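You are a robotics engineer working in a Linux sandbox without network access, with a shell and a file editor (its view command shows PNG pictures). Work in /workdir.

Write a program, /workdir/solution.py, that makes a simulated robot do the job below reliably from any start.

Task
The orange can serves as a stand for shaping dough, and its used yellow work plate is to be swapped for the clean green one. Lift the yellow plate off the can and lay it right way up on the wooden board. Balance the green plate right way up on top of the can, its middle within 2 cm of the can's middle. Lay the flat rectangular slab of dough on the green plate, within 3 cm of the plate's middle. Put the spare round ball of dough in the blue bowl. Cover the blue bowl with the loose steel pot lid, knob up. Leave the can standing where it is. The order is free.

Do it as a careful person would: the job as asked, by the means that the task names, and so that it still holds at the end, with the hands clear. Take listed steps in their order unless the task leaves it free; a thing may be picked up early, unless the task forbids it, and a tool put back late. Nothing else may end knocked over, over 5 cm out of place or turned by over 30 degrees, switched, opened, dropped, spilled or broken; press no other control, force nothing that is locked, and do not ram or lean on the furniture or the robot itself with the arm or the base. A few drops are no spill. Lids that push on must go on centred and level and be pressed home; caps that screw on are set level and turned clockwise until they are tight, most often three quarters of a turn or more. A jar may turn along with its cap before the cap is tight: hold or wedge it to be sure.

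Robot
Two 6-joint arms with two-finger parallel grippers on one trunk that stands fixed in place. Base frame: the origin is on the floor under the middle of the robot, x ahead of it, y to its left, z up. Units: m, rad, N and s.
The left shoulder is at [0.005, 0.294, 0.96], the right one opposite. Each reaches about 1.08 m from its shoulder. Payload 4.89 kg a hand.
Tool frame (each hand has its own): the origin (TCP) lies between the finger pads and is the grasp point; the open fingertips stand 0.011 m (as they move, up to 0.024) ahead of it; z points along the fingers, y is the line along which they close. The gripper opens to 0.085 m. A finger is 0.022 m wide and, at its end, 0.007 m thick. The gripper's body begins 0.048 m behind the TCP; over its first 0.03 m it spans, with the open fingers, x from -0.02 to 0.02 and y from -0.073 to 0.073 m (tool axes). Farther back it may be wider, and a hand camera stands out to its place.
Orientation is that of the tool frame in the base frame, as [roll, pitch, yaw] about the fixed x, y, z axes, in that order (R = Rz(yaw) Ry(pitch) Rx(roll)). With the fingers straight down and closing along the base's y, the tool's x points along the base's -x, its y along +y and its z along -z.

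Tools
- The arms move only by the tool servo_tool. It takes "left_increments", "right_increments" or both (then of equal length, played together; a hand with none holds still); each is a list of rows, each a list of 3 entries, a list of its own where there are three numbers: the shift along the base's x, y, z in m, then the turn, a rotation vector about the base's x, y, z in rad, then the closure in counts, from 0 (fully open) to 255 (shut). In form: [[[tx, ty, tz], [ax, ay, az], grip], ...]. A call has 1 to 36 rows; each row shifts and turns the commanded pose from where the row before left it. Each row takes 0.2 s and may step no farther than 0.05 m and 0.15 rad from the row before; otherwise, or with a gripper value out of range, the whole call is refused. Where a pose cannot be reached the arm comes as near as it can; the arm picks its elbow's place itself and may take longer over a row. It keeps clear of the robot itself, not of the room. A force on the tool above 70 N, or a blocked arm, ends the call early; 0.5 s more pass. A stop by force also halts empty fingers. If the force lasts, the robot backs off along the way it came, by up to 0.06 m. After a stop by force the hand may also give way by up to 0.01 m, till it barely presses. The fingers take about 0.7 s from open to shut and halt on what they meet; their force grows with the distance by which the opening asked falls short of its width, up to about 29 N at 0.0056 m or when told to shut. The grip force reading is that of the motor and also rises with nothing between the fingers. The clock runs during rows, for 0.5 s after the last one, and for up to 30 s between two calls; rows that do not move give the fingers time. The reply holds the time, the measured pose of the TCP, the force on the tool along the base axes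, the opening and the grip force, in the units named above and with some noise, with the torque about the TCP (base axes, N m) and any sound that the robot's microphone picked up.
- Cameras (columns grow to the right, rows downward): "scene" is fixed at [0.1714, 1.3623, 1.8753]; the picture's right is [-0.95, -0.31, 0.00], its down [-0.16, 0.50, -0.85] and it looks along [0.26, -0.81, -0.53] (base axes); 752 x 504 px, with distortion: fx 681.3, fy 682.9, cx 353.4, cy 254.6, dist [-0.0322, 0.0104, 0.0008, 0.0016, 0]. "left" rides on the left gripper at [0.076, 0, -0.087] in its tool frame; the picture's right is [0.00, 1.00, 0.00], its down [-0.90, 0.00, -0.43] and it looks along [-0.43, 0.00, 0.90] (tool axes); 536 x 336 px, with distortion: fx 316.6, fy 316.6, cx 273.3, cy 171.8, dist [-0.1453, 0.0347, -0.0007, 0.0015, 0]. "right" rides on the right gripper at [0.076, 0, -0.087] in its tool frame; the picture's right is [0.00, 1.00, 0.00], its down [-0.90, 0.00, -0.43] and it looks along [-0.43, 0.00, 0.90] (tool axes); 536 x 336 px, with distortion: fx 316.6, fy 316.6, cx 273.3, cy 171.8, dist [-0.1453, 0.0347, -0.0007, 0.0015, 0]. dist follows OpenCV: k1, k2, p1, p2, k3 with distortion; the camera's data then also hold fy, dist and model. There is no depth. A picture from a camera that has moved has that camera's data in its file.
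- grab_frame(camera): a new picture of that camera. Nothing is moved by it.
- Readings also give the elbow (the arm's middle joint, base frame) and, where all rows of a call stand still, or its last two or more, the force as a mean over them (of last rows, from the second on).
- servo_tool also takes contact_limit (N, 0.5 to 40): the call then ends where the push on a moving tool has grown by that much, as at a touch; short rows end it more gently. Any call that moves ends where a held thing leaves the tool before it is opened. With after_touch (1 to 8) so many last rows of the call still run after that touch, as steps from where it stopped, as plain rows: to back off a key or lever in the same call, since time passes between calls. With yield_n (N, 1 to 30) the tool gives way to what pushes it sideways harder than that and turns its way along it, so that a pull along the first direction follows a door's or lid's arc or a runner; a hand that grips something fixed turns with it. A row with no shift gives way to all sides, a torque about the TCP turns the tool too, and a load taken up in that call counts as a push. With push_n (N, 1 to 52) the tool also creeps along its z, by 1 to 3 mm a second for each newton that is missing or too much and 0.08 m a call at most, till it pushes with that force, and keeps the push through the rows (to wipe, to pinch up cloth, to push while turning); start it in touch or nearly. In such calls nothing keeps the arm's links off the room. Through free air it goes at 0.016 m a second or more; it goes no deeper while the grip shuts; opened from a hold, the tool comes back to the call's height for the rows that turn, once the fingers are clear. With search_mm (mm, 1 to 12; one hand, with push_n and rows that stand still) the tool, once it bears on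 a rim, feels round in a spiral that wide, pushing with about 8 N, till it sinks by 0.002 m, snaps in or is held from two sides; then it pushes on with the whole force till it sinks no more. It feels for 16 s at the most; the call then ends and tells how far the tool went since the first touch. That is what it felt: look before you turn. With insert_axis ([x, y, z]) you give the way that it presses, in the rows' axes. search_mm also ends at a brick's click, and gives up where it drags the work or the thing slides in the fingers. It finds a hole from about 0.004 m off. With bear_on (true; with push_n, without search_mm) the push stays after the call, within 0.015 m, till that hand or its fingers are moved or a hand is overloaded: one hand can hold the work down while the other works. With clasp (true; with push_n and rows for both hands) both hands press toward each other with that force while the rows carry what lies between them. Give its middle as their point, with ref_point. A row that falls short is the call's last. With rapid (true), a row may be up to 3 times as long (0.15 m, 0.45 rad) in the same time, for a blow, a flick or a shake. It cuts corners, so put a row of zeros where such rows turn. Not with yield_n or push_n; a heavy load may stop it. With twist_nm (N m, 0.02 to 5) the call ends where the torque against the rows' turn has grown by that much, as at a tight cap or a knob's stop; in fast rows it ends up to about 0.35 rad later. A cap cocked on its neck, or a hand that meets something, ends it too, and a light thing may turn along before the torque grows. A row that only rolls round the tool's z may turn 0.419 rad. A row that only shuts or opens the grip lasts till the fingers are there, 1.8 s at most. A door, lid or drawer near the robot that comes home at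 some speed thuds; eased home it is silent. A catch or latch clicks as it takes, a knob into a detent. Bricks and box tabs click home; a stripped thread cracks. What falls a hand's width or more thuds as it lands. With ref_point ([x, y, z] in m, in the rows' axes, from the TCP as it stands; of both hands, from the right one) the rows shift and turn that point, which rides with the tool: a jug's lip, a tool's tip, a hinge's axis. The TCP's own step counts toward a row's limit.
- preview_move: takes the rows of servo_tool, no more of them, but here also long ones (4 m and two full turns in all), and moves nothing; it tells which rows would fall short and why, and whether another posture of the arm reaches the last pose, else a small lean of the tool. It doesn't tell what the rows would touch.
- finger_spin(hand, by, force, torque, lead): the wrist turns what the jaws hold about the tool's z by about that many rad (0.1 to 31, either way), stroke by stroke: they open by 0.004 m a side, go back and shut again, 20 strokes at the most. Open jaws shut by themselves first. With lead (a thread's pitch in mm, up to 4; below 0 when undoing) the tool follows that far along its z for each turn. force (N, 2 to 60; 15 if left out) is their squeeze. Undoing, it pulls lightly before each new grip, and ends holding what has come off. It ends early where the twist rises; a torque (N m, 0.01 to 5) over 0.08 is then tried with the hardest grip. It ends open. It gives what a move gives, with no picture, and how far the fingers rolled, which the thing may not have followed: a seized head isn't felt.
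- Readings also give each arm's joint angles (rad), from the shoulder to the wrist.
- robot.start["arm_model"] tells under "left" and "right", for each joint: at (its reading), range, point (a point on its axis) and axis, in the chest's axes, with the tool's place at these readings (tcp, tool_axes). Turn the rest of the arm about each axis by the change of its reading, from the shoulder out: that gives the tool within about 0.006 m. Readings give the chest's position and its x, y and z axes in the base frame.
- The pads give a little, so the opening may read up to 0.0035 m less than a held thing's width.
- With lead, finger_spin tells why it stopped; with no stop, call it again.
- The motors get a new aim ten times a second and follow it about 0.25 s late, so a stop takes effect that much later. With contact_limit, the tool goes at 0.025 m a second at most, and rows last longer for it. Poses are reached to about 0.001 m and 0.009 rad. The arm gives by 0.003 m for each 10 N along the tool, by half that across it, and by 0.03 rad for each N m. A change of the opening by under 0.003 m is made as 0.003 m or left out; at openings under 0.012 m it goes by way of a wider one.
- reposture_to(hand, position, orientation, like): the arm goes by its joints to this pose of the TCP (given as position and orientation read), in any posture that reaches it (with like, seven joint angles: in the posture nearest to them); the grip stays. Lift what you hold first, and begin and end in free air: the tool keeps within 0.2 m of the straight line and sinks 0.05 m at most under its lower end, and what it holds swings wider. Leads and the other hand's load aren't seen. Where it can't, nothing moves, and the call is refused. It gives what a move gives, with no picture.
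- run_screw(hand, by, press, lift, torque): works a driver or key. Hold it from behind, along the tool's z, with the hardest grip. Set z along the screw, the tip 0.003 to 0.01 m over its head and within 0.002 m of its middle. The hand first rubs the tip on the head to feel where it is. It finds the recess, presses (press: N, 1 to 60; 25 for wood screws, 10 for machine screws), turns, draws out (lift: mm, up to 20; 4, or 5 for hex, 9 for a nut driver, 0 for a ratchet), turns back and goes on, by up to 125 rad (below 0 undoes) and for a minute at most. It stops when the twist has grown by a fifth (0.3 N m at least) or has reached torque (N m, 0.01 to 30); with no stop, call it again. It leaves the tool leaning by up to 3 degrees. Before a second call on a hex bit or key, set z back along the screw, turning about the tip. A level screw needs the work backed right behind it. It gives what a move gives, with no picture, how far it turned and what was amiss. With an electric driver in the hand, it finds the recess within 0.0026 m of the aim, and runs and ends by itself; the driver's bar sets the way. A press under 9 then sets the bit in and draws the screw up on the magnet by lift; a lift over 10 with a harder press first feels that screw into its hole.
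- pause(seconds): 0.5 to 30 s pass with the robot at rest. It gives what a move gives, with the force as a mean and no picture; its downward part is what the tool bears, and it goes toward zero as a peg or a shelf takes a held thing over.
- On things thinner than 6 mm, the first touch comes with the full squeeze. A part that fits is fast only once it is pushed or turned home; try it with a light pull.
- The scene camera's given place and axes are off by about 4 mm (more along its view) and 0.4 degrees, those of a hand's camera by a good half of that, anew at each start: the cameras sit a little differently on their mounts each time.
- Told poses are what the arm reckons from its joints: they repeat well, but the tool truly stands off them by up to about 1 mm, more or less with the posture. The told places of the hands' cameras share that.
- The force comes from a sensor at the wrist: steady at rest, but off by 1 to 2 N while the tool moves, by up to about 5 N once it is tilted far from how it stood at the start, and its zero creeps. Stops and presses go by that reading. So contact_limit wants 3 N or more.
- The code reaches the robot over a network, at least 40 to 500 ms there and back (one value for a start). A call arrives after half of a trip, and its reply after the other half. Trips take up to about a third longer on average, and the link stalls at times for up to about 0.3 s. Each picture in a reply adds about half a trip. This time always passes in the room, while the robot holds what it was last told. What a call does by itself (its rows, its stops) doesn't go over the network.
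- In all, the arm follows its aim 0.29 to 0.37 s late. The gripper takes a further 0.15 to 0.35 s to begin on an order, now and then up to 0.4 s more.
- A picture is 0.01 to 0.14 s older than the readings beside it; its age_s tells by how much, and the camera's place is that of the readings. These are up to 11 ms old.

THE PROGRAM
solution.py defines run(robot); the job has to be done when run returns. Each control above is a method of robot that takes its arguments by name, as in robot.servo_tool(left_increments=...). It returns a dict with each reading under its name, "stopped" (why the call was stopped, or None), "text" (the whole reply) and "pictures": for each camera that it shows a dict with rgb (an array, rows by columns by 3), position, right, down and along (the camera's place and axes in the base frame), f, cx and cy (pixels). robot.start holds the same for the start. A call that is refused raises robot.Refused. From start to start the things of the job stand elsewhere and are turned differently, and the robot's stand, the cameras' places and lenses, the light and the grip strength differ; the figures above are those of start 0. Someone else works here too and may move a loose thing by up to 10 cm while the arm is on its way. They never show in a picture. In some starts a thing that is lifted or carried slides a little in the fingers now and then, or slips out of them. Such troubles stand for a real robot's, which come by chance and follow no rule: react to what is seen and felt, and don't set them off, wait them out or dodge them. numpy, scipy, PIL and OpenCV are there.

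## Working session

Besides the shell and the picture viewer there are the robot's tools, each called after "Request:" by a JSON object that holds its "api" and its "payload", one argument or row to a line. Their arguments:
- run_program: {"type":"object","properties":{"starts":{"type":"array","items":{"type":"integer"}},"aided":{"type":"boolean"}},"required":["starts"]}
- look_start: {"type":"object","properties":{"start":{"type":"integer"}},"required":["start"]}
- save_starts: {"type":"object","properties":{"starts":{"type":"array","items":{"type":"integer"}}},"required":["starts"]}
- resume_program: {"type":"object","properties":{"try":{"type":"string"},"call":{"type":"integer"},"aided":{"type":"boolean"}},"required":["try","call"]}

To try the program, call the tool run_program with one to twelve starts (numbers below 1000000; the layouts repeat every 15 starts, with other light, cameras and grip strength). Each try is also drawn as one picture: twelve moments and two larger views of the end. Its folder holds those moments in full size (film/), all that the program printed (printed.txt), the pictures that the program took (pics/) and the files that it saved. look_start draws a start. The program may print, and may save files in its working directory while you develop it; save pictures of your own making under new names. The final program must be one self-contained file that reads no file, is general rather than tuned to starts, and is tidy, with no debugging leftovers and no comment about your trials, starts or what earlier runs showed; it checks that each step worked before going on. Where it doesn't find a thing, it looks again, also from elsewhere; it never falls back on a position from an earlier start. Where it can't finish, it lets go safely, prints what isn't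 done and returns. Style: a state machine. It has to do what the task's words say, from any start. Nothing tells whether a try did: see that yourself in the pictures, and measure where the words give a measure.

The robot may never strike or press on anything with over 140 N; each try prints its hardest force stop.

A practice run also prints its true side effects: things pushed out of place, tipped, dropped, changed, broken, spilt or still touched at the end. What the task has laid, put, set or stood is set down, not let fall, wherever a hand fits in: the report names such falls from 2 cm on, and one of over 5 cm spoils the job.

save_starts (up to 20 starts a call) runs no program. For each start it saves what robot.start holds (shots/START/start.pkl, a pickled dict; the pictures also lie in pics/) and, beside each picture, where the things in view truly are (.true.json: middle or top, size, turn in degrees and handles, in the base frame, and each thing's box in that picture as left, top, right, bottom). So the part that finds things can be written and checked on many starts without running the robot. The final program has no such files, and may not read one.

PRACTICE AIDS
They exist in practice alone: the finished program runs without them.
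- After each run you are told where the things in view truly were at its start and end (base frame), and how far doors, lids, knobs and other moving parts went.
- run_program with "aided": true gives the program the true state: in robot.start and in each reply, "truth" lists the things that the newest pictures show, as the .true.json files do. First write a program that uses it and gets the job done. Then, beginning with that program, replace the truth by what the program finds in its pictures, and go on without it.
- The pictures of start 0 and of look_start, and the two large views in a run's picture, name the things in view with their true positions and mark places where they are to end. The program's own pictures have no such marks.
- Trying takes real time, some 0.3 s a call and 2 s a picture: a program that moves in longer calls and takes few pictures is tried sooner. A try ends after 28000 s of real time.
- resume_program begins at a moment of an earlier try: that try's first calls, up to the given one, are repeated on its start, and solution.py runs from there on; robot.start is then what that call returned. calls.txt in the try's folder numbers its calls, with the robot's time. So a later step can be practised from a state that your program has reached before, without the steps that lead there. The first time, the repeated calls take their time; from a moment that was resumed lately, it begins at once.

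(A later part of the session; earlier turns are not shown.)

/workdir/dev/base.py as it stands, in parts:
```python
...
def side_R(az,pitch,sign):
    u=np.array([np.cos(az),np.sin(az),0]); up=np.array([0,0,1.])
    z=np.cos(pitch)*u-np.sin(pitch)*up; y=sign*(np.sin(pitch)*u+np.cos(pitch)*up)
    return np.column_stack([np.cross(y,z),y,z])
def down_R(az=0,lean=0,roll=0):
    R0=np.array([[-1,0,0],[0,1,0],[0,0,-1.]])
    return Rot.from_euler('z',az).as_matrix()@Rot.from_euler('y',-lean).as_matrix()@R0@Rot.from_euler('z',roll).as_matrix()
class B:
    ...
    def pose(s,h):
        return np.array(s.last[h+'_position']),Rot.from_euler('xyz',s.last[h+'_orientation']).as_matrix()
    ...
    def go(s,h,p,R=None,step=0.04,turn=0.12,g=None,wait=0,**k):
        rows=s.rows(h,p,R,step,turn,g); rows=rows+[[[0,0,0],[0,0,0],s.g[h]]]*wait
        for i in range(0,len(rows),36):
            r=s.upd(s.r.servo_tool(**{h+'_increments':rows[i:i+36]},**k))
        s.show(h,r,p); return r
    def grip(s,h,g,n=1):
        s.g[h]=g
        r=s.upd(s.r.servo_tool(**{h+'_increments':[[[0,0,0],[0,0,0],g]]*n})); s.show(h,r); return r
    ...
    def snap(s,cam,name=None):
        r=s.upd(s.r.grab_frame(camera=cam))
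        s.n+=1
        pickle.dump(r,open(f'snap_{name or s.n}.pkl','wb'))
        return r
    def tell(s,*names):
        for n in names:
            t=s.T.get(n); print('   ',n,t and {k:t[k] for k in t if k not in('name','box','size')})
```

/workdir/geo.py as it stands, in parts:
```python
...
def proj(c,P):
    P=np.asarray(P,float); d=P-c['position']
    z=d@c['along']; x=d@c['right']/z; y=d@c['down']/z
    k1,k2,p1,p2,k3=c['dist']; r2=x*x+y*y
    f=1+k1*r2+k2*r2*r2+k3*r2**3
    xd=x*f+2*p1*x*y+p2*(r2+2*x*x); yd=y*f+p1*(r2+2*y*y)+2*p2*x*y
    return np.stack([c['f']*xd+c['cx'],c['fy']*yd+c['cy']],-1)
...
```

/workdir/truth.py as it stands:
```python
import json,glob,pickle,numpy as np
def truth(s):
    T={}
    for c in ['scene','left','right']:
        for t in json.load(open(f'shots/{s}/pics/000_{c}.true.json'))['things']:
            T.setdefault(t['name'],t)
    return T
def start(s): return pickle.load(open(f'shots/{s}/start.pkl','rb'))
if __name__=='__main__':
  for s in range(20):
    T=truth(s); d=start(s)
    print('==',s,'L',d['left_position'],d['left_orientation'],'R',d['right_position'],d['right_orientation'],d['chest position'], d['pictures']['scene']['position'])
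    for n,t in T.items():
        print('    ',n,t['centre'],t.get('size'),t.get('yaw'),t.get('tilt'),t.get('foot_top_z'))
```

Request:
{"api": "run_program", "payload": {
  "starts": [0],
  "aided": true
}}

```text
start 0: the program ran to its end; ended at 38 s after 30 calls; force stops 0; side effects: none; picture: runs/002_start0/film.png
truly, at the start (base frame, m): fruit plate middle [0.63, 0.03, 1.026], turned -90.0 degrees; wooden board middle [0.561, 0.227, 0.908], turned -95.0 degrees; bread plate middle [0.6, -0.2, 0.964], turned -90.0 degrees; peach can middle [0.63, 0.03, 0.957], turned -90.0 degrees; dough slab middle [0.753, -0.23, 0.909], turned 95.0 degrees; dough ball middle [0.807, -0.077, 0.917], turned -91.0 degrees; soup bowl middle [0.6, -0.2, 0.931], turned -90.0 degrees; pot lid middle [0.795, 0.09, 0.922], turned -90.0 degrees; strainer middle [0.65, -0.373, 1.291], turned -90.0 degrees; silicone pot grip middle [0.4, -0.493, 1.051], turned -90.0 degrees; silicone pot grip middle [0.4, -0.576, 1.051], turned -90.0 degrees; microwave door middle [0.378, -0.636, 1.391], turned to 0.0 degrees (shut 0.0, open 100.0); tea strainer middle [0.82, -0.385, 1.279], turned -90.0 degrees; spatula middle [0.883, 0.236, 1.039], turned -126.0 degrees
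truly, at the end (base frame, m): fruit plate middle [0.559, 0.227, 0.927], turned -90.0 degrees; wooden board middle [0.561, 0.227, 0.908], turned -95.0 degrees; bread plate middle [0.6, -0.2, 0.964], turned -90.0 degrees; peach can middle [0.63, 0.03, 0.957], turned -90.0 degrees; dough slab middle [0.753, -0.23, 0.909], turned 95.0 degrees; dough ball middle [0.807, -0.077, 0.917], turned -91.0 degrees; soup bowl middle [0.6, -0.2, 0.931], turned -90.0 degrees; pot lid middle [0.795, 0.09, 0.922], turned -90.0 degrees; strainer middle [0.65, -0.373, 1.291], turned -90.0 degrees; silicone pot grip middle [0.4, -0.493, 1.051], turned -90.0 degrees; silicone pot grip middle [0.4, -0.576, 1.051], turned -90.0 degrees; front right gas knob middle [0.61, 0.6, 0.919], turned to 0.0 degrees (shut 0.0, open 180.0); microwave door middle [0.378, -0.636, 1.391], turned to 0.0 degrees (shut 0.0, open 100.0); tea strainer middle [0.82, -0.385, 1.279], turned -90.0 degrees
truly, parts that move: microwave door turns from 0 (shut) to 100 (open) degrees: 0 at the start, 0 to 0 on the way, 0 at the end; utensil unit top drawer slides from 0 (shut) to 430 (open) mm: 0 at the start, 0 to 0 on the way, 0 at the end; front right gas knob turns from 0 (shut) to 180 (open) degrees: 0 at the start, 0 to 0 on the way, 0 at the end
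 {'centre': [0.559, 0.227, 1.06], 'yaw': -90.0, 'tilt': 4, 'foot_top_z': [1.042, 1.079]}
left t 30.9 p [0.4714, 0.2268, 0.9694] want [0.471 0.227 0.97 ] F [-0.6, -1.1, -2.1] M [0.02, 0.26, 0.16] w 0.0049 ff 26.4 stop None pics []
    fruit plate {'centre': [0.559, 0.226, 0.953], 'yaw': -90.0, 'tilt': 4, 'foot_top_z': [0.935, 0.971]}
left t 33.4 p [0.4712, 0.2266, 0.9431] want [0.471 0.227 0.93 ] F [-1.8, -0.7, 0.1] M [-0.03, -0.07, 0.07] w 0.0049 ff 26.4 stop stopped in row 8 (left hand): the force on the tool changed by as much as was asked; the commanded pose now lies on the row's line, as far along as the tool got pics []
time: 33.4
left_position: [0.4712, 0.2266, 0.9431]
left_orientation: [2.033, -0.004, 1.574]
left_wrist_force: [-1.8, -0.7, 0.1]
left_torque: [-0.03, -0.07, 0.07]
left_grip_width: 0.0049
left_finger_force: 26.4
left_joint angles: [0.276, 0.391, 0.0, 2.669, 4.152, 1.822, -1.445]
left_elbow: [0.214, 0.369, 1.3529]
right_position: [0.4088, -0.2399, 1.2508]
right_orientation: [-3.141, 0.0, -3.142]
right_wrist_force: [-0.1, 0.3, 0.3]
right_torque: [-0.06, -0.02, 0.02]
right_grip_width: 0.0853
right_finger_force: 0.1
right_joint angles: [0.127, -0.248, 0.0, 1.506, 1.258, 1.571, 0.127]
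right_elbow: [-0.044, -0.4259, 1.372]
left joints allow a turn about the tool's z of: [1.571, -4.363]
chest position: [0.0003, -0.0001, 0.9598]
chest axes: [[1.0, -0.0001, -0.0002], [0.0001, 1.0, 0.0001], [0.0002, -0.0001, 1.0]]
stopped in row 8 (left hand): the force on the tool changed by as much as was asked; the commanded pose now lies on the row's line, as far along as the tool got
    fruit plate {'centre': [0.559, 0.227, 0.929], 'yaw': -90.0, 'tilt': 3, 'foot_top_z': [0.914, 0.944]}
    wooden board {'centre': [0.561, 0.227, 0.908], 'yaw': -95.0, 'tilt': 0, 'foot_top_z': [0.9, 0.916]}
left t 35.4 p [0.4713, 0.2267, 0.943] want None F [-1.0, -0.2, -0.8] M [-0.03, -0.01, 0.04] w 0.0132 ff 0.4 stop None pics []
    fruit plate {'centre': [0.559, 0.227, 0.928], 'yaw': -90.0, 'tilt': 0, 'foot_top_z': [0.916, 0.94]}
    wooden board {'centre': [0.561, 0.227, 0.908], 'yaw': -95.0, 'tilt': 0, 'foot_top_z': [0.9, 0.916]}
left t 37.5 p [0.427, 0.2266, 0.9658] want [0.4267 0.2267 0.9657] F [-0.9, -0.7, 0.0] M [0.01, 0.0, 0.08] w 0.0127 ff 0.1 stop None pics []
    fruit plate {'centre': [0.559, 0.227, 0.927], 'yaw': -90.0, 'tilt': 0, 'foot_top_z': [0.916, 0.939]}
    wooden board {'centre': [0.561, 0.227, 0.908], 'yaw': -95.0, 'tilt': 0, 'foot_top_z': [0.9, 0.916]}
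```

```bash
cd /workdir; ls runs/002_start0 runs/002_start0/*/; cat runs/002_start0/printed.txt | grep -v -e '^right' -e '^chest' | head -120; cat runs/002_start0/calls.txt | head -40
```

```text
runs/002_start0:
calls.txt
film
film.png
pics
printed.txt
snap_1.pkl
snap_10.pkl
snap_11.pkl
snap_12.pkl
snap_13.pkl
snap_14.pkl
snap_15.pkl
snap_16.pkl
snap_17.pkl
snap_2.pkl
snap_3.pkl
snap_4.pkl
snap_5.pkl
snap_6.pkl
snap_7.pkl
snap_8.pkl
snap_9.pkl
solution.py

runs/002_start0/film/:
00_0s.png
01_4s.png
02_4s.png
03_10s.png
04_15s.png
05_15s.png
06_15s.png
07_26s.png
08_31s.png
09_34s.png
10_34s.png
11_38s.png

runs/002_start0/pics/:
000_left.json
000_left.png
000_right.json
000_right.png
000_scene.json
000_scene.png
002_left.json
002_left.png
003_scene.json
003_scene.png
005_left.json
005_left.png
007_left.json
007_left.png
009_left.json
009_left.png
012_left.json
012_left.png
014_left.json
014_left.png
016_left.json
016_left.png
018_scene.json
018_scene.png
021_left.json
021_left.png
023_left.json
023_left.png
025_left.json
025_left.png
026_scene.json
026_scene.png
028_left.json
028_left.png
029_scene.json
029_scene.png
031_left.json
031_left.png
033_left.json
033_left.png
['stopped', 'text', 'time', 'left_position', 'left_orientation', 'left_wrist_force', 'left_torque', 'left_grip_width', 'left_finger_force', 'left_joint angles', 'left_elbow', 'right_position', 'right_orientation', 'right_wrist_force', 'right_torque', 'right_grip_width', 'right_finger_force', 'right_joint angles', 'right_elbow', 'chest position', 'chest axes', 'truth', 'pictures', 'arm_model'] <class 'list'>
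left t 4.0 p [0.4094, 0.0292, 1.0999] want [0.41 0.03 1.1 ] F [-0.9, -0.5, -0.2] M [-0.01, -0.04, 0.06] w 0.0281 ff 0.2 stop None pics []
time: 4.0
left_position: [0.4094, 0.0292, 1.0999]
left_orientation: [2.04, -0.003, 1.572]
left_wrist_force: [-0.9, -0.5, -0.2]
left_torque: [-0.01, -0.04, 0.06]
left_grip_width: 0.0281
left_finger_force: 0.2
left_joint angles: [0.911, 0.063, 0.0, 2.204, 3.143, 2.356, -1.042]
left_elbow: [0.0711, 0.394, 1.3838]
left joints allow a turn about the tool's z of: [1.92, -4.014]
['stopped', 'text', 'time', 'left_position', 'left_orientation', 'left_wrist_force', 'left_torque', 'left_grip_width', 'left_finger_force', 'left_joint angles', 'left_elbow', 'right_position', 'right_orientation', 'right_wrist_force', 'right_torque', 'right_grip_width', 'right_finger_force', 'right_joint angles', 'right_elbow', "left joints allow a turn about the tool's z of", 'chest position', 'chest axes', 'truth', 'pictures']
taken
['stopped', 'text', 'taken', 'truth', 'pictures']
left t 5.8 p [0.4599, 0.0299, 1.0209] want [0.46 0.03 1.02] F [-1.1, -0.7, -0.3] M [-0.05, -0.01, 0.13] w 0.0281 ff 0.1 stop None pics []
left t 6.8 p [0.4599, 0.0307, 1.0443] want [0.46  0.03  1.045] F [-0.9, -0.7, -0.8] M [-0.07, -0.08, 0.11] w 0.0281 ff 0.1 stop None pics []
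left t 8.5 p [0.498, 0.0295, 1.0578] want [0.4974 0.03   1.0577] F [-0.3, -0.5, -0.6] M [0.0, -0.04, 0.04] w 0.0281 ff 0.2 stop None pics []
left t 10.3 p [0.5409, 0.03, 1.0355] want [0.5402 0.03   1.0359] F [-0.9, -0.4, 0.0] M [-0.02, 0.0, 0.03] w 0.0281 ff 0.0 stop None pics []
    fruit plate {'centre': [0.63, 0.03, 1.026], 'yaw': -90.0, 'tilt': 0, 'foot_top_z': [1.015, 1.038]}
    peach can {'centre': [0.63, 0.03, 0.957], 'yaw': -90.0, 'tilt': 0, 'foot_top_z': [0.9, 1.015]}
left t 12.8 p [0.5408, 0.0299, 1.0371] want None F [1.7, -0.9, 4.1] M [0.02, -0.68, 0.07] w 0.0057 ff 27.6 stop None pics []
time: 12.8
left_position: [0.5408, 0.0299, 1.0371]
left_orientation: [2.023, -0.002, 1.571]
left_wrist_force: [1.7, -0.9, 4.1]
left_mean force: [0.48, -0.85, 2.77]
left_torque: [0.02, -0.68, 0.07]
left_grip_width: 0.0057
left_finger_force: 27.6
left_joint angles: [0.689, 0.351, 0.0, 2.093, 3.452, 2.18, -1.225]
left_elbow: [0.168, 0.3219, 1.359]
left joints allow a turn about the tool's z of: [1.745, -4.189]
    fruit plate {'centre': [0.629, 0.03, 1.026], 'yaw': -90.0, 'tilt': 0, 'foot_top_z': [1.015, 1.038]}
    peach can {'centre': [0.63, 0.03, 0.957], 'yaw': -90.0, 'tilt': 0, 'foot_top_z': [0.9, 1.015]}
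left t 15.2 p [0.5405, 0.0297, 1.0751] want [0.5408 0.0299 1.0771] F [-0.9, -0.3, -3.1] M [-0.01, 0.11, 0.02] w 0.0049 ff 26.7 stop None pics []
    fruit plate {'centre': [0.628, 0.03, 1.057], 'yaw': -90.0, 'tilt': 5, 'foot_top_z': [1.037, 1.077]}
    peach can {'centre': [0.63, 0.03, 0.957], 'yaw': -90.0, 'tilt': 0, 'foot_top_z': [0.9, 1.015]}
time: 26.1
left_position: [0.5405, 0.0297, 1.075]
left_orientation: [2.059, 0.003, 1.573]
left_wrist_force: [-0.9, -0.3, -3.0]
left_mean force: [-0.82, -0.37, -3.1]
left_torque: [-0.01, 0.13, 0.02]
left_grip_width: 0.0049
left_finger_force: 27.0
left_joint angles: [0.684, 0.257, 0.0, 2.056, 3.283, 2.162, -1.203]
left_elbow: [0.139, 0.346, 1.371]
    fruit plate {'centre': [0.628, 0.03, 1.057], 'yaw': -90.0, 'tilt': 5, 'foot_top_z': [1.037, 1.077]}
    peach can {'centre': [0.63, 0.03, 0.957], 'yaw': -90.0, 'tilt': 0, 'foot_top_z': [0.9, 1.015]}
left t 28.8 p [0.4708, 0.2274, 1.0776] want [0.471  0.227  1.0771] F [-0.5, -1.2, -2.4] M [0.05, 0.23, 0.16] w 0.0049 ff 26.3 stop None pics []
    fruit plate {'centre': [0.559, 0.227, 1.06], 'yaw': -90.0, 'tilt': 4, 'foot_top_z': [1.042, 1.079]}
left t 30.9 p [0.4714, 0.2268, 0.9694] want [0.471 0.227 0.97 ] F [-0.6, -1.1, -2.1] M [0.02, 0.26, 0.16] w 0.0049 ff 26.4 stop None pics []
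    fruit plate {'centre': [0.559, 0.226, 0.953], 'yaw': -90.0, 'tilt': 4, 'foot_top_z': [0.935, 0.971]}
left t 33.4 p [0.4712, 0.2266, 0.9431] want [0.471 0.227 0.93 ] F [-1.8, -0.7, 0.1] M [-0.03, -0.07, 0.07] w 0.0049 ff 26.4 stop stopped in row 8 (left hand): the force on the tool changed by as much as was asked; the commanded pose now lies on the row's line, as far along as the tool got pics []
time: 33.4
left_position: [0.4712, 0.2266, 0.9431]
left_orientation: [2.033, -0.004, 1.574]
left_wrist_force: [-1.8, -0.7, 0.1]
left_torque: [-0.03, -0.07, 0.07]
left_grip_width: 0.0049
left_finger_force: 26.4
left_joint angles: [0.276, 0.391, 0.0, 2.669, 4.152, 1.822, -1.445]
left_elbow: [0.214, 0.369, 1.3529]
left joints allow a turn about the tool's z of: [1.571, -4.363]
stopped in row 8 (left hand): the force on the tool changed by as much as was asked; the commanded pose now lies on the row's line, as far along as the tool got
    fruit plate {'centre': [0.559, 0.227, 0.929], 'yaw': -90.0, 'tilt': 3, 'foot_top_z': [0.914, 0.944]}
    wooden board {'centre': [0.561, 0.227, 0.908], 'yaw': -95.0, 'tilt': 0, 'foot_top_z': [0.9, 0.916]}
left t 35.4 p [0.4713, 0.2267, 0.943] want None F [-1.0, -0.2, -0.8] M [-0.03, -0.01, 0.04] w 0.0132 ff 0.4 stop None pics []
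    fruit plate {'centre': [0.559, 0.227, 0.928], 'yaw': -90.0, 'tilt': 0, 'foot_top_z': [0.916, 0.94]}
    wooden board {'centre': [0.561, 0.227, 0.908], 'yaw': -95.0, 'tilt': 0, 'foot_top_z': [0.9, 0.916]}
left t 37.5 p [0.427, 0.2266, 0.9658] want [0.4267 0.2267 0.9657] F [-0.9, -0.7, 0.0] M [0.01, 0.0, 0.08] w 0.0127 ff 0.1 stop None pics []
    fruit plate {'centre': [0.559, 0.227, 0.927], 'yaw': -90.0, 'tilt': 0, 'foot_top_z': [0.916, 0.939]}
    wooden board {'centre': [0.561, 0.227, 0.908], 'yaw': -95.0, 'tilt': 0, 'foot_top_z': [0.9, 0.916]}
1 4.0 s servo_tool
2 4.0 s grab_frame
3 4.2 s grab_frame
4 5.8 s servo_tool
5 5.8 s grab_frame
6 6.8 s servo_tool
7 6.9 s grab_frame
8 8.5 s servo_tool
9 8.6 s grab_frame
10 10.3 s servo_tool
11 10.6 s grab_frame
12 12.8 s servo_tool
13 12.9 s grab_frame
14 15.2 s servo_tool
15 15.3 s grab_frame
16 15.5 s grab_frame
17 26.1 s pause
18 26.2 s grab_frame
19 28.8 s servo_tool
20 28.9 s grab_frame
21 30.9 s servo_tool
22 30.9 s grab_frame
23 31.1 s grab_frame
24 33.4 s servo_tool
25 33.5 s grab_frame
26 33.6 s grab_frame
27 35.4 s servo_tool
28 35.5 s grab_frame
29 37.5 s servo_tool
30 37.6 s grab_frame
```

View /workdir/runs/002_start0/film.png

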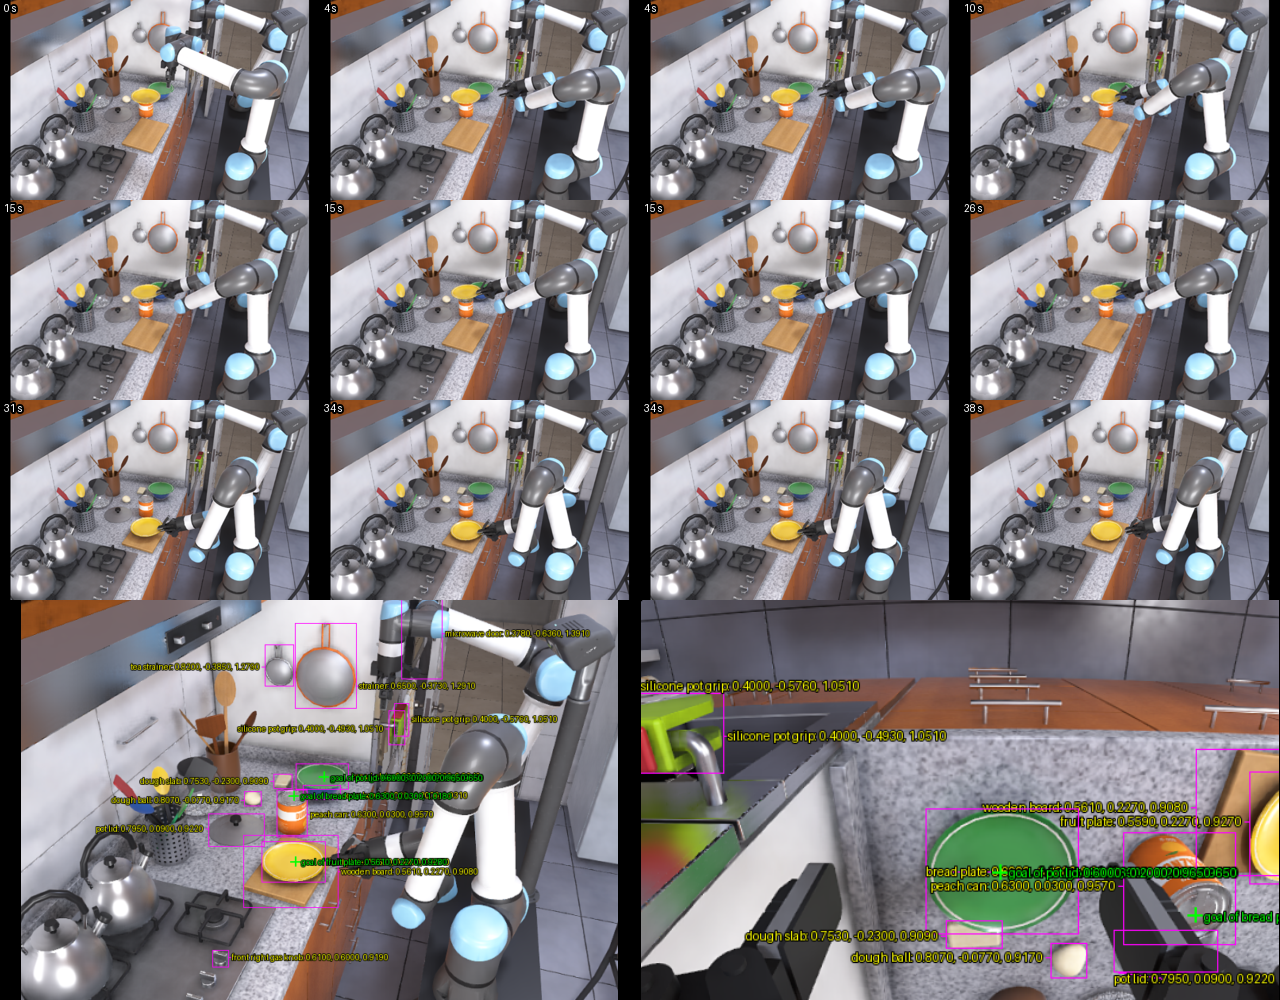

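```bash
cd /workdir; cat > mont.py <<'E'
import sys,cv2,numpy as np,os
def mont(files,out,cols=3,w=536,rot=0):
    ims=[]
    for f in files:
        im=cv2.imread(f) if isinstance(f,str) else f
        im=cv2.resize(im,(w,int(w*336/536)),interpolation=cv2.INTER_AREA if im.shape[1]>w else cv2.INTER_CUBIC)
        if rot: im=np.ascontiguousarray(np.rot90(im,rot))
        if isinstance(f,str): cv2.putText(im,os.path.basename(f)[:-4],(5,15),0,0.5,(0,255,255),1)
        ims.append(im)
    while len(ims)%cols: ims.append(ims[0]*0)
    cv2.imwrite(out,np.vstack([np.hstack(ims[i:i+cols]) for i in range(0,len(ims),cols)]))
if __name__=='__main__':
    mont(sys.argv[5:],sys.argv[1],int(sys.argv[2]),int(sys.argv[3]),int(sys.argv[4]))
E
cd runs/002_start0/pics; python3 /workdir/mont.py /workdir/view/m.png 4 600 -1 002_left.png 005_left.png 007_left.png 009_left.png 012_left.png 016_left.png 028_left.png 033_left.png
```

```text
(no output)
```

View /workdir/view/m.png

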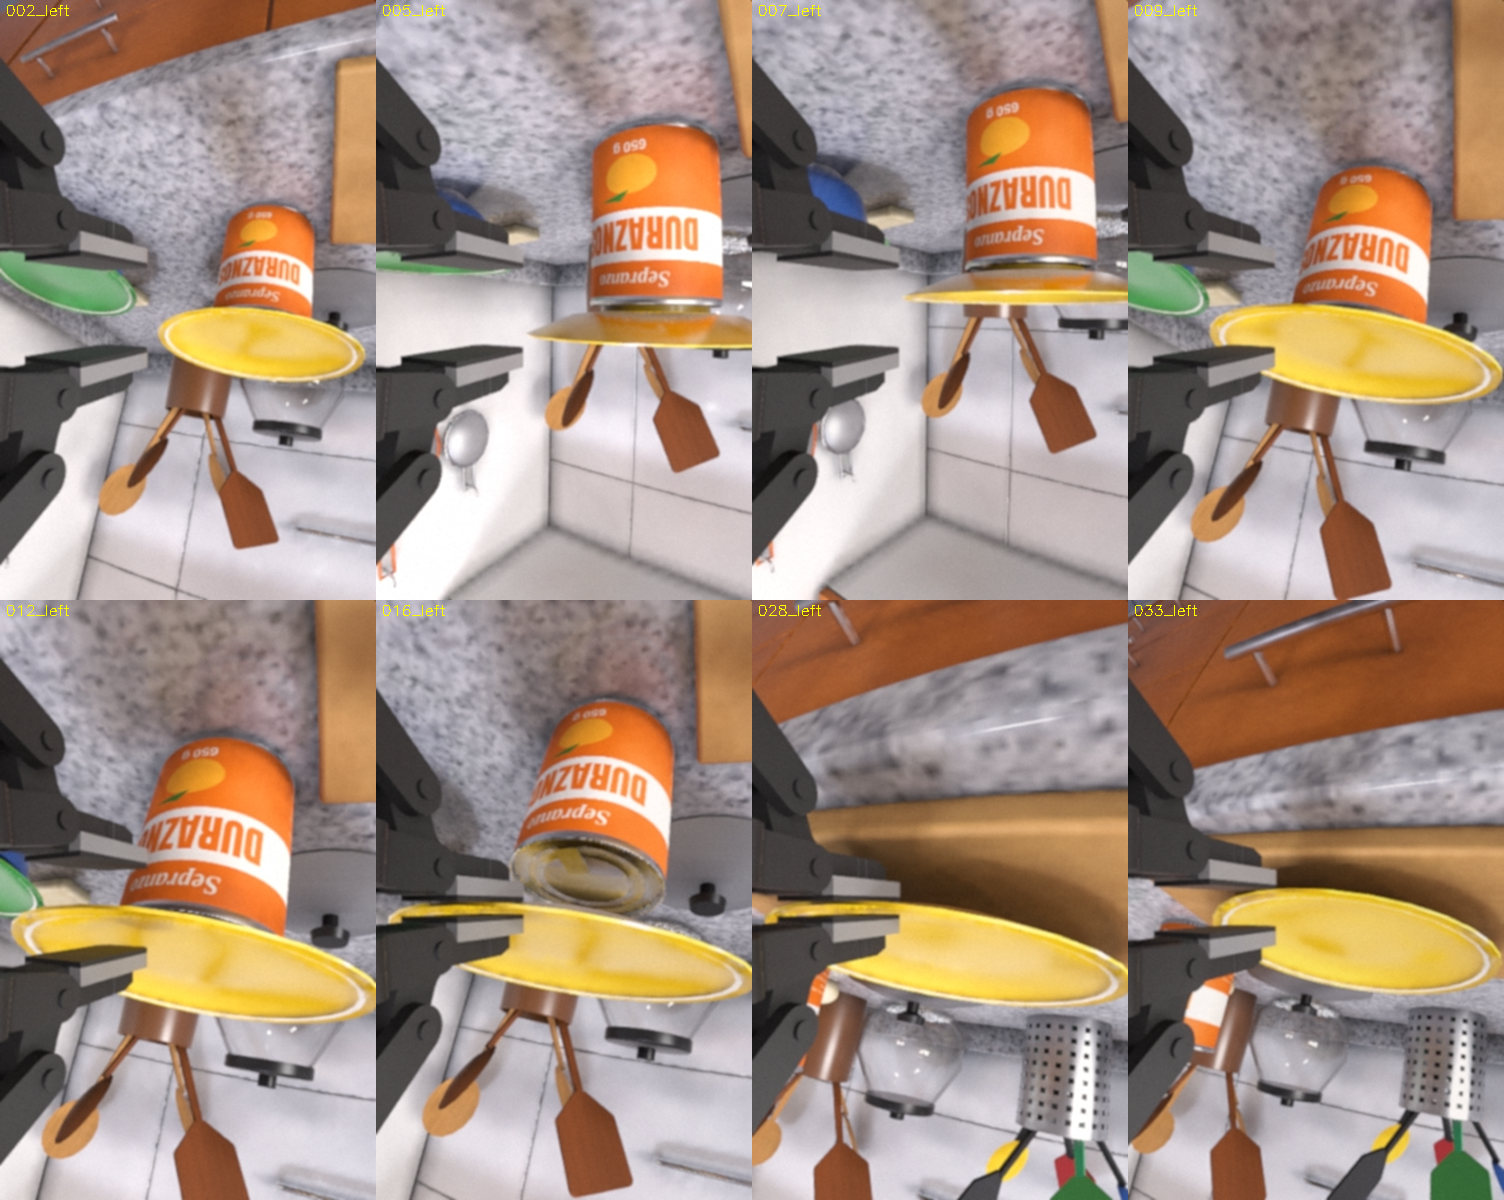

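```bash
cd /workdir; python3 -c "
from geo import *
from scipy.spatial.transform import Rotation as Rot
ims=[]
for s,plane in [(4,'xz'),(11,'xz'),(13,'xz'),(1,'xz'),(15,'yz')]:
    d=start(s); c=d['pictures']['scene']; p=np.array(d['left_position']); R=Rot.from_euler('xyz',d['left_orientation']).as_matrix()
    Z,X=np.meshgrid(np.arange(-0.33,0.04,0.0005),np.arange(-0.1,0.13,0.0005),indexing='ij')
    L=np.stack([X,0*X,Z],-1) if plane=='xz' else np.stack([0*X,X,Z],-1)
    uv=proj(c,L@R.T+p).astype('f4')
    im=cv2.remap(c['rgb'][...,::-1],uv[...,0],uv[...,1],2)
    im=(255*(im/255.)**0.6).astype('u1')
    for z in np.arange(-0.3,0.04,0.05):
        r=int((z+0.33)/0.0005); cv2.line(im,(0,r),(im.shape[1],r),(0,255,255),1); cv2.putText(im,'%.2f'%z,(0,r),0,0.5,(0,0,255),1)
    for y in np.arange(-0.05,0.13,0.05):
        r=int((y+0.1)/0.0005); cv2.line(im,(r,0),(r,im.shape[0]),(0,255,255),1); cv2.putText(im,'%.2f'%y,(r,15),0,0.5,(0,0,255),1)
    ims.append(im)
cv2.imwrite('view/o.png',np.hstack([ims[i] for i in (0,2,3,4)]))
"
```

```text
(no output)
```

View /workdir/view/o.png

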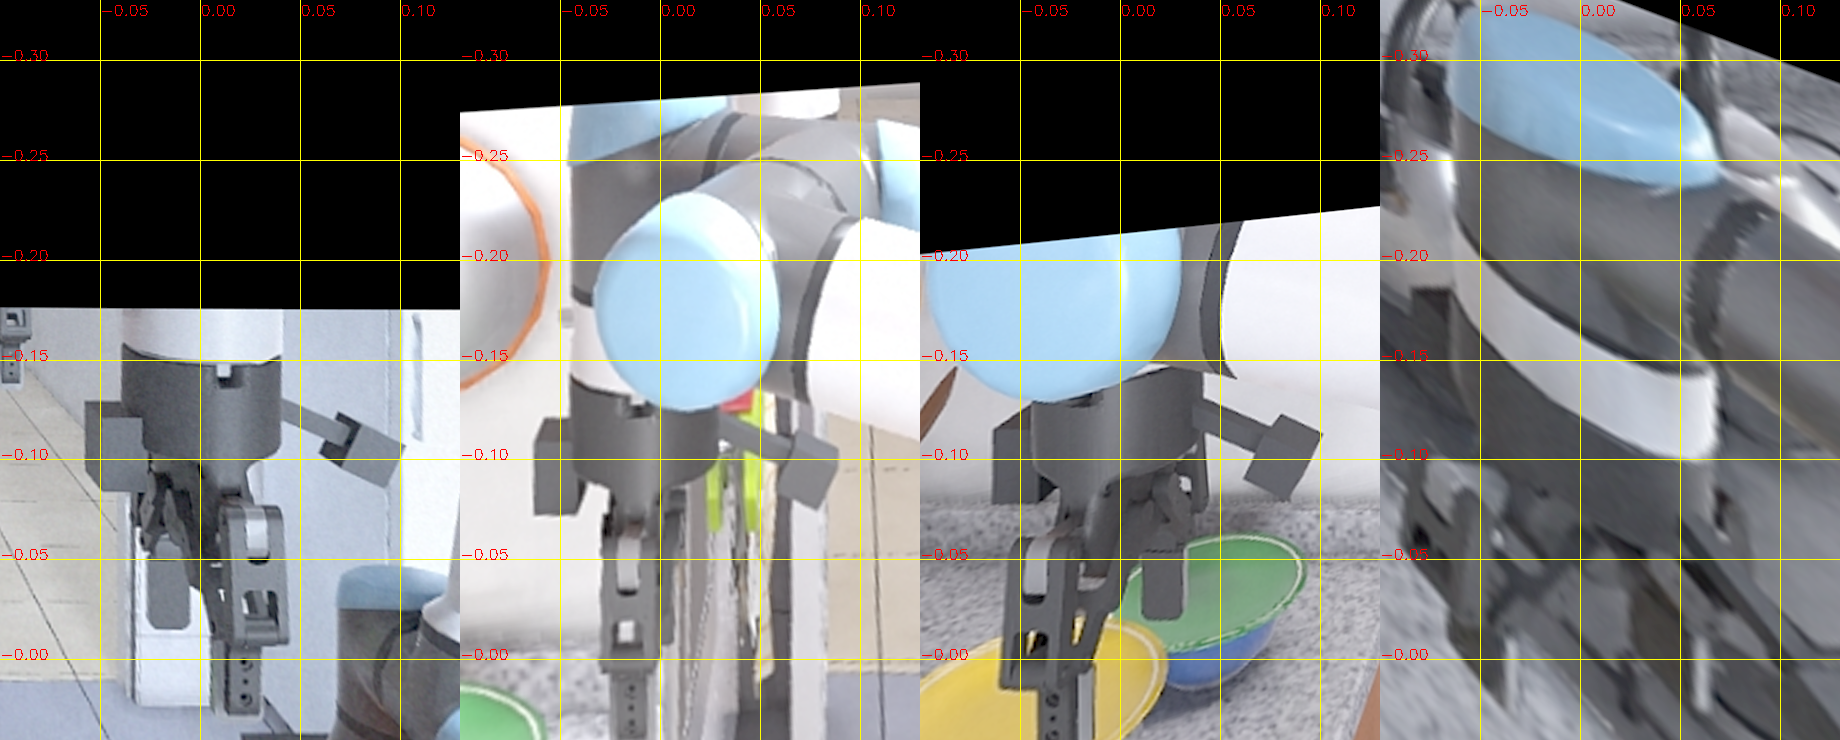

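```bash
cd /workdir; cat > dev/ex2.py <<'E'
def cnt(w): return int(round(np.interp(w,[0,0.0853],[255,0])))
def run(robot):
    b=B(robot); b.g['left']=215
    can=np.array([0.63,0.03,0]); bowl=np.array([0.6,-0.2,0])
    b.go('left',[0.40,0.38,1.15]); b.go('left',[0.40,0.42,1.2],down_R(),g=0)
    h='right'; th=np.radians(23); R=side_R(0,th,1)
    b.go(h,bowl+[-0.17,0,1.06],R,g=170); b.snap(h)
    rim=bowl+[-0.088,0,0.9735]
    b.go(h,rim-0.04*R[:,2],R); b.snap(h)
    b.go(h,rim,R,step=0.015); b.grip(h,255,4); b.tell('bread plate','soup bowl')
    b.go(h,rim+[0,0,0.09],R,step=0.015,wait=2); b.snap(h); b.tell('bread plate','soup bowl')
    b.go(h,can+[-0.088,0,1.06],R,step=0.03,wait=2); b.snap(h); b.tell('bread plate','peach can')
    b.go(h,can+[-0.088,0,1.03],R,step=0.004,contact_limit=3); b.snap(h); b.tell('bread plate','peach can')
    b.grip(h,200,3); p,_=b.pose(h); b.go(h,p-0.05*R[:,2],R,step=0.012); b.snap(h); b.tell('bread plate','peach can')
    b.go(h,[0.48,-0.1,1.15],R); b.go(h,[0.55,-0.15,1.15],down_R(),g=0); b.snap(h,'top')
    # ball
    ball=np.array([0.807,-0.077,0.917])
    R=down_R(np.radians(-5),np.radians(15),0)
    b.go(h,[0.7,-0.17,1.1],R); b.snap(h)
    R=down_R(np.radians(90),np.radians(15),0); R=down_R(np.radians(20),np.radians(10),0)
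    b.go(h,ball+[0,-0.02,0.12],R); b.snap(h); b.tell('dough ball')
    b.go(h,ball+[0,0,0.06],R); b.snap(h); b.tell('dough ball')
    b.go(h,ball+[0,0,0.005],R,step=0.01); b.snap(h); b.snap('scene'); b.tell('dough ball')
    for w in [0.066,0.062,0.058,0.054,0.050,0.046,0.042,0.038]:
        r=b.grip(h,cnt(w),3); print(w,cnt(w)); b.tell('dough ball')
        if r[h+'_finger_force']>4: break
    b.snap(h)
    b.go(h,ball+[0,0,0.1],R,step=0.02,wait=3); b.snap(h); b.snap('scene'); b.tell('dough ball')
    R=down_R(0,0,0)
    b.go(h,bowl+[0,0,1.02],R,wait=2); b.snap(h); b.tell('dough ball','soup bowl')
    b.go(h,bowl+[0,0,0.95],R,step=0.02); b.go(h,bowl+[0,0,0.92],R,step=0.005,contact_limit=3); b.snap(h); b.tell('dough ball','soup bowl')
    b.grip(h,b.g[h]-30,3); b.tell('dough ball','soup bowl')
    b.go(h,bowl+[0,0,1.05],R,step=0.02); b.snap(h); b.tell('dough ball','soup bowl')
    # slab
    slab=np.array([0.753,-0.23,0.909]); R=down_R(np.radians(95),0,0)
    b.go(h,slab+[0,0,0.12],R,g=20); b.snap(h); b.tell('dough slab')
    b.go(h,slab+[0,0,0.06],R); b.snap(h)
    b.go(h,slab+[0,0,0.016],R,step=0.01); b.snap(h)
    for w in [0.062,0.058,0.054,0.050,0.046,0.042,0.038]:
        r=b.grip(h,cnt(w),3); print(w,cnt(w)); b.tell('dough slab')
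        if r[h+'_finger_force']>4: break
    b.go(h,slab+[0,0,0.17],R,step=0.02,wait=3); b.snap(h); b.snap('scene'); b.tell('dough slab')
    b.go(h,can+[0,0,1.08],R,wait=2); b.snap(h); b.tell('dough slab','bread plate')
    b.go(h,can+[0,0,1.03],R,step=0.005,contact_limit=3); b.snap(h); b.tell('dough slab','bread plate')
    b.grip(h,b.g[h]-30,3); b.go(h,can+[0,0,1.12],R,step=0.02); b.snap(h); b.tell('dough slab','bread plate')
    b.go(h,[0.42,-0.2,1.25],down_R(),g=0)
    h='left'; lid=np.array([0.795,0.09,0.937])
    R=down_R(np.radians(-50),np.radians(20),np.pi/2); R=down_R(np.radians(-40),np.radians(20),0)
    b.go(h,[0.65,0.22,1.15],R); b.snap(h)
    b.go(h,lid-0.1*R[:,2],R); b.snap(h); b.snap('scene')
    b.go(h,lid-0.04*R[:,2],R); b.snap(h)
E
cat dev/base.py dev/ex2.py > solution.py
```

```text
(no output)
```

Request:
{"api": "resume_program", "payload": {
  "try": "002_start0",
  "call": 29,
  "aided": true
}}

```text
start 0: the program ran to its end; ended at 140 s after 79 calls; force stops 0; side effects: bread plate was dropped, not set down; picture: runs/003_start0/film.png
truly, at the start (base frame, m): fruit plate middle [0.63, 0.03, 1.026], turned -90.0 degrees; wooden board middle [0.561, 0.227, 0.908], turned -95.0 degrees; bread plate middle [0.6, -0.2, 0.964], turned -90.0 degrees; peach can middle [0.63, 0.03, 0.957], turned -90.0 degrees; dough slab middle [0.753, -0.23, 0.909], turned 95.0 degrees; dough ball middle [0.807, -0.077, 0.917], turned -91.0 degrees; soup bowl middle [0.6, -0.2, 0.931], turned -90.0 degrees; pot lid middle [0.795, 0.09, 0.922], turned -90.0 degrees; strainer middle [0.65, -0.373, 1.291], turned -90.0 degrees; silicone pot grip middle [0.4, -0.493, 1.051], turned -90.0 degrees; silicone pot grip middle [0.4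, -0.576, 1.051], turned -90.0 degrees; microwave door middle [0.378, -0.636, 1.391], turned to 0.0 degrees (shut 0.0, open 100.0); tea strainer middle [0.82, -0.385, 1.279], turned -90.0 degrees; spatula middle [0.883, 0.236, 1.039], turned -126.0 degrees
truly, at the end (base frame, m): fruit plate middle [0.555, 0.225, 0.927], turned -84.0 degrees; wooden board middle [0.561, 0.227, 0.908], turned -95.0 degrees; bread plate middle [0.594, 0.204, 0.943], turned -96.0 degrees; peach can middle [0.63, 0.03, 0.957], turned -90.0 degrees; dough slab middle [0.753, -0.23, 0.909], turned 95.0 degrees; dough ball middle [0.588, -0.199, 0.921], turned -28.0 degrees; soup bowl middle [0.6, -0.2, 0.931], turned -90.0 degrees; pot lid middle [0.795, 0.09, 0.922], turned -90.0 degrees; spatula middle [0.883, 0.236, 1.039], turned -126.0 degrees; salt jar middle [0.96, 0.015, 0.975], turned -90.0 degrees; salt jar lid middle [0.96, 0.015, 1.066], turned -90.0 degrees; serving spoon middle [0.936, 0.23, 1.023], turned -147.0 degrees; utensil caddy middle [0.926, 0.267, 0.97], turned -90.0 degrees; spatula middle [0.892, 0.295, 1.027], turned -141.0 degrees; wooden spatula middle [0.944, -0.086, 1.073], turned -154.0 degrees; spatula middle [0.972, 0.263, 1.031], turned -164.0 degrees
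truly, parts that move: microwave door turns from 0 (shut) to 100 (open) degrees: 0 at the start, 0 to 0 on the way, 0 at the end; utensil unit top drawer slides from 0 (shut) to 430 (open) mm: 0 at the start, 0 to 0 on the way, 0 at the end; front right gas knob turns from 0 (shut) to 180 (open) degrees: 0 at the start, 0 to 0 on the way, 0 at the end; back right gas knob turns from 0 (shut) to 180 (open) degrees: 0 at the start, 0 to 0 on the way, 0 at the end; oven function knob turns from 0 (shut) to 120 (open) degrees: 0 at the start, 0 to 0 on the way, 0 at the end; kettle whistle turns from 0 (shut) to 70 (open) degrees: -0 at the start, -0 to -0 on the way, -0 at the end
_top_z': [0.9, 0.918]}
right t 118.9 p [0.6671, -0.142, 0.9929] want None F [0.6, -0.3, 0.4] M [0.05, 0.09, 0.01] w 0.0381 ff 0.0 stop None pics []
0.038 141
    dough slab {'centre': [0.753, -0.23, 0.909], 'yaw': 95.0, 'tilt': 0, 'foot_top_z': [0.9, 0.918]}
right t 121.0 p [0.6751, -0.1377, 1.0081] want [ 0.753 -0.23   1.079] F [0.2, -0.3, 0.9] M [0.05, 0.02, 0.02] w 0.0381 ff 0.0 stop stopped in row 4 (right hand): the arm was blocked (forearm on something outside); the commanded pose is now the measured one pics []
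    dough slab {'centre': [0.753, -0.23, 0.909], 'yaw': 95.0, 'tilt': 0, 'foot_top_z': [0.9, 0.918]}
right t 123.7 p [0.6292, 0.03, 1.0802] want [0.63 0.03 1.08] F [0.2, -0.1, 0.2] M [0.02, 0.02, -0.01] w 0.0381 ff 0.1 stop None pics []
    dough slab {'centre': [0.753, -0.23, 0.909], 'yaw': 95.0, 'tilt': 0, 'foot_top_z': [0.9, 0.918]}
    bread plate {'centre': [0.594, 0.204, 0.943], 'yaw': -96.0, 'tilt': 11, 'foot_top_z': [0.912, 0.974]}
right t 126.7 p [0.6305, 0.0301, 1.0376] want [0.63 0.03 1.03] F [0.8, 0.5, 1.7] M [-0.07, 0.05, 0.01] w 0.0381 ff 0.0 stop stopped in row 11 (right hand): the force on the tool changed by as much as was asked; the commanded pose now lies on the row's line, as far along as the tool got pics []
    dough slab {'centre': [0.753, -0.23, 0.909], 'yaw': 95.0, 'tilt': 0, 'foot_top_z': [0.9, 0.918]}
    bread plate {'centre': [0.594, 0.204, 0.943], 'yaw': -96.0, 'tilt': 11, 'foot_top_z': [0.912, 0.974]}
right t 128.6 p [0.6304, 0.0301, 1.0376] want None F [0.3, 0.3, 1.1] M [-0.05, 0.05, 0.0] w 0.0481 ff 0.0 stop None pics []
right t 130.3 p [0.6303, 0.03, 1.1197] want [0.63 0.03 1.12] F [0.1, -0.4, -0.2] M [0.05, 0.01, -0.01] w 0.0481 ff 0.0 stop None pics []
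    dough slab {'centre': [0.753, -0.23, 0.909], 'yaw': 95.0, 'tilt': 0, 'foot_top_z': [0.9, 0.918]}
    bread plate {'centre': [0.594, 0.204, 0.943], 'yaw': -96.0, 'tilt': 11, 'foot_top_z': [0.912, 0.974]}
right t 134.0 p [0.42, -0.1994, 1.25] want [ 0.42 -0.2   1.25] F [0.0, 0.2, -0.3] M [-0.03, 0.01, 0.0] w 0.0853 ff 0.0 stop None pics []
left t 136.7 p [0.6497, 0.2194, 1.1503] want [0.65 0.22 1.15] F [-0.8, 0.3, 0.0] M [-0.07, -0.1, 0.03] w 0.0853 ff 0.0 stop None pics []
left t 138.6 p [0.7686, 0.112, 1.0305] want [0.7688 0.112  1.031 ] F [-0.6, 0.7, 0.2] M [-0.12, -0.12, 0.0] w 0.0853 ff 0.0 stop None pics []
left t 140.0 p [0.7844, 0.0994, 0.9747] want [0.7845 0.0988 0.9746] F [-0.4, -0.1, -0.1] M [-0.01, -0.06, 0.03] w 0.0853 ff 0.1 stop None pics []
```

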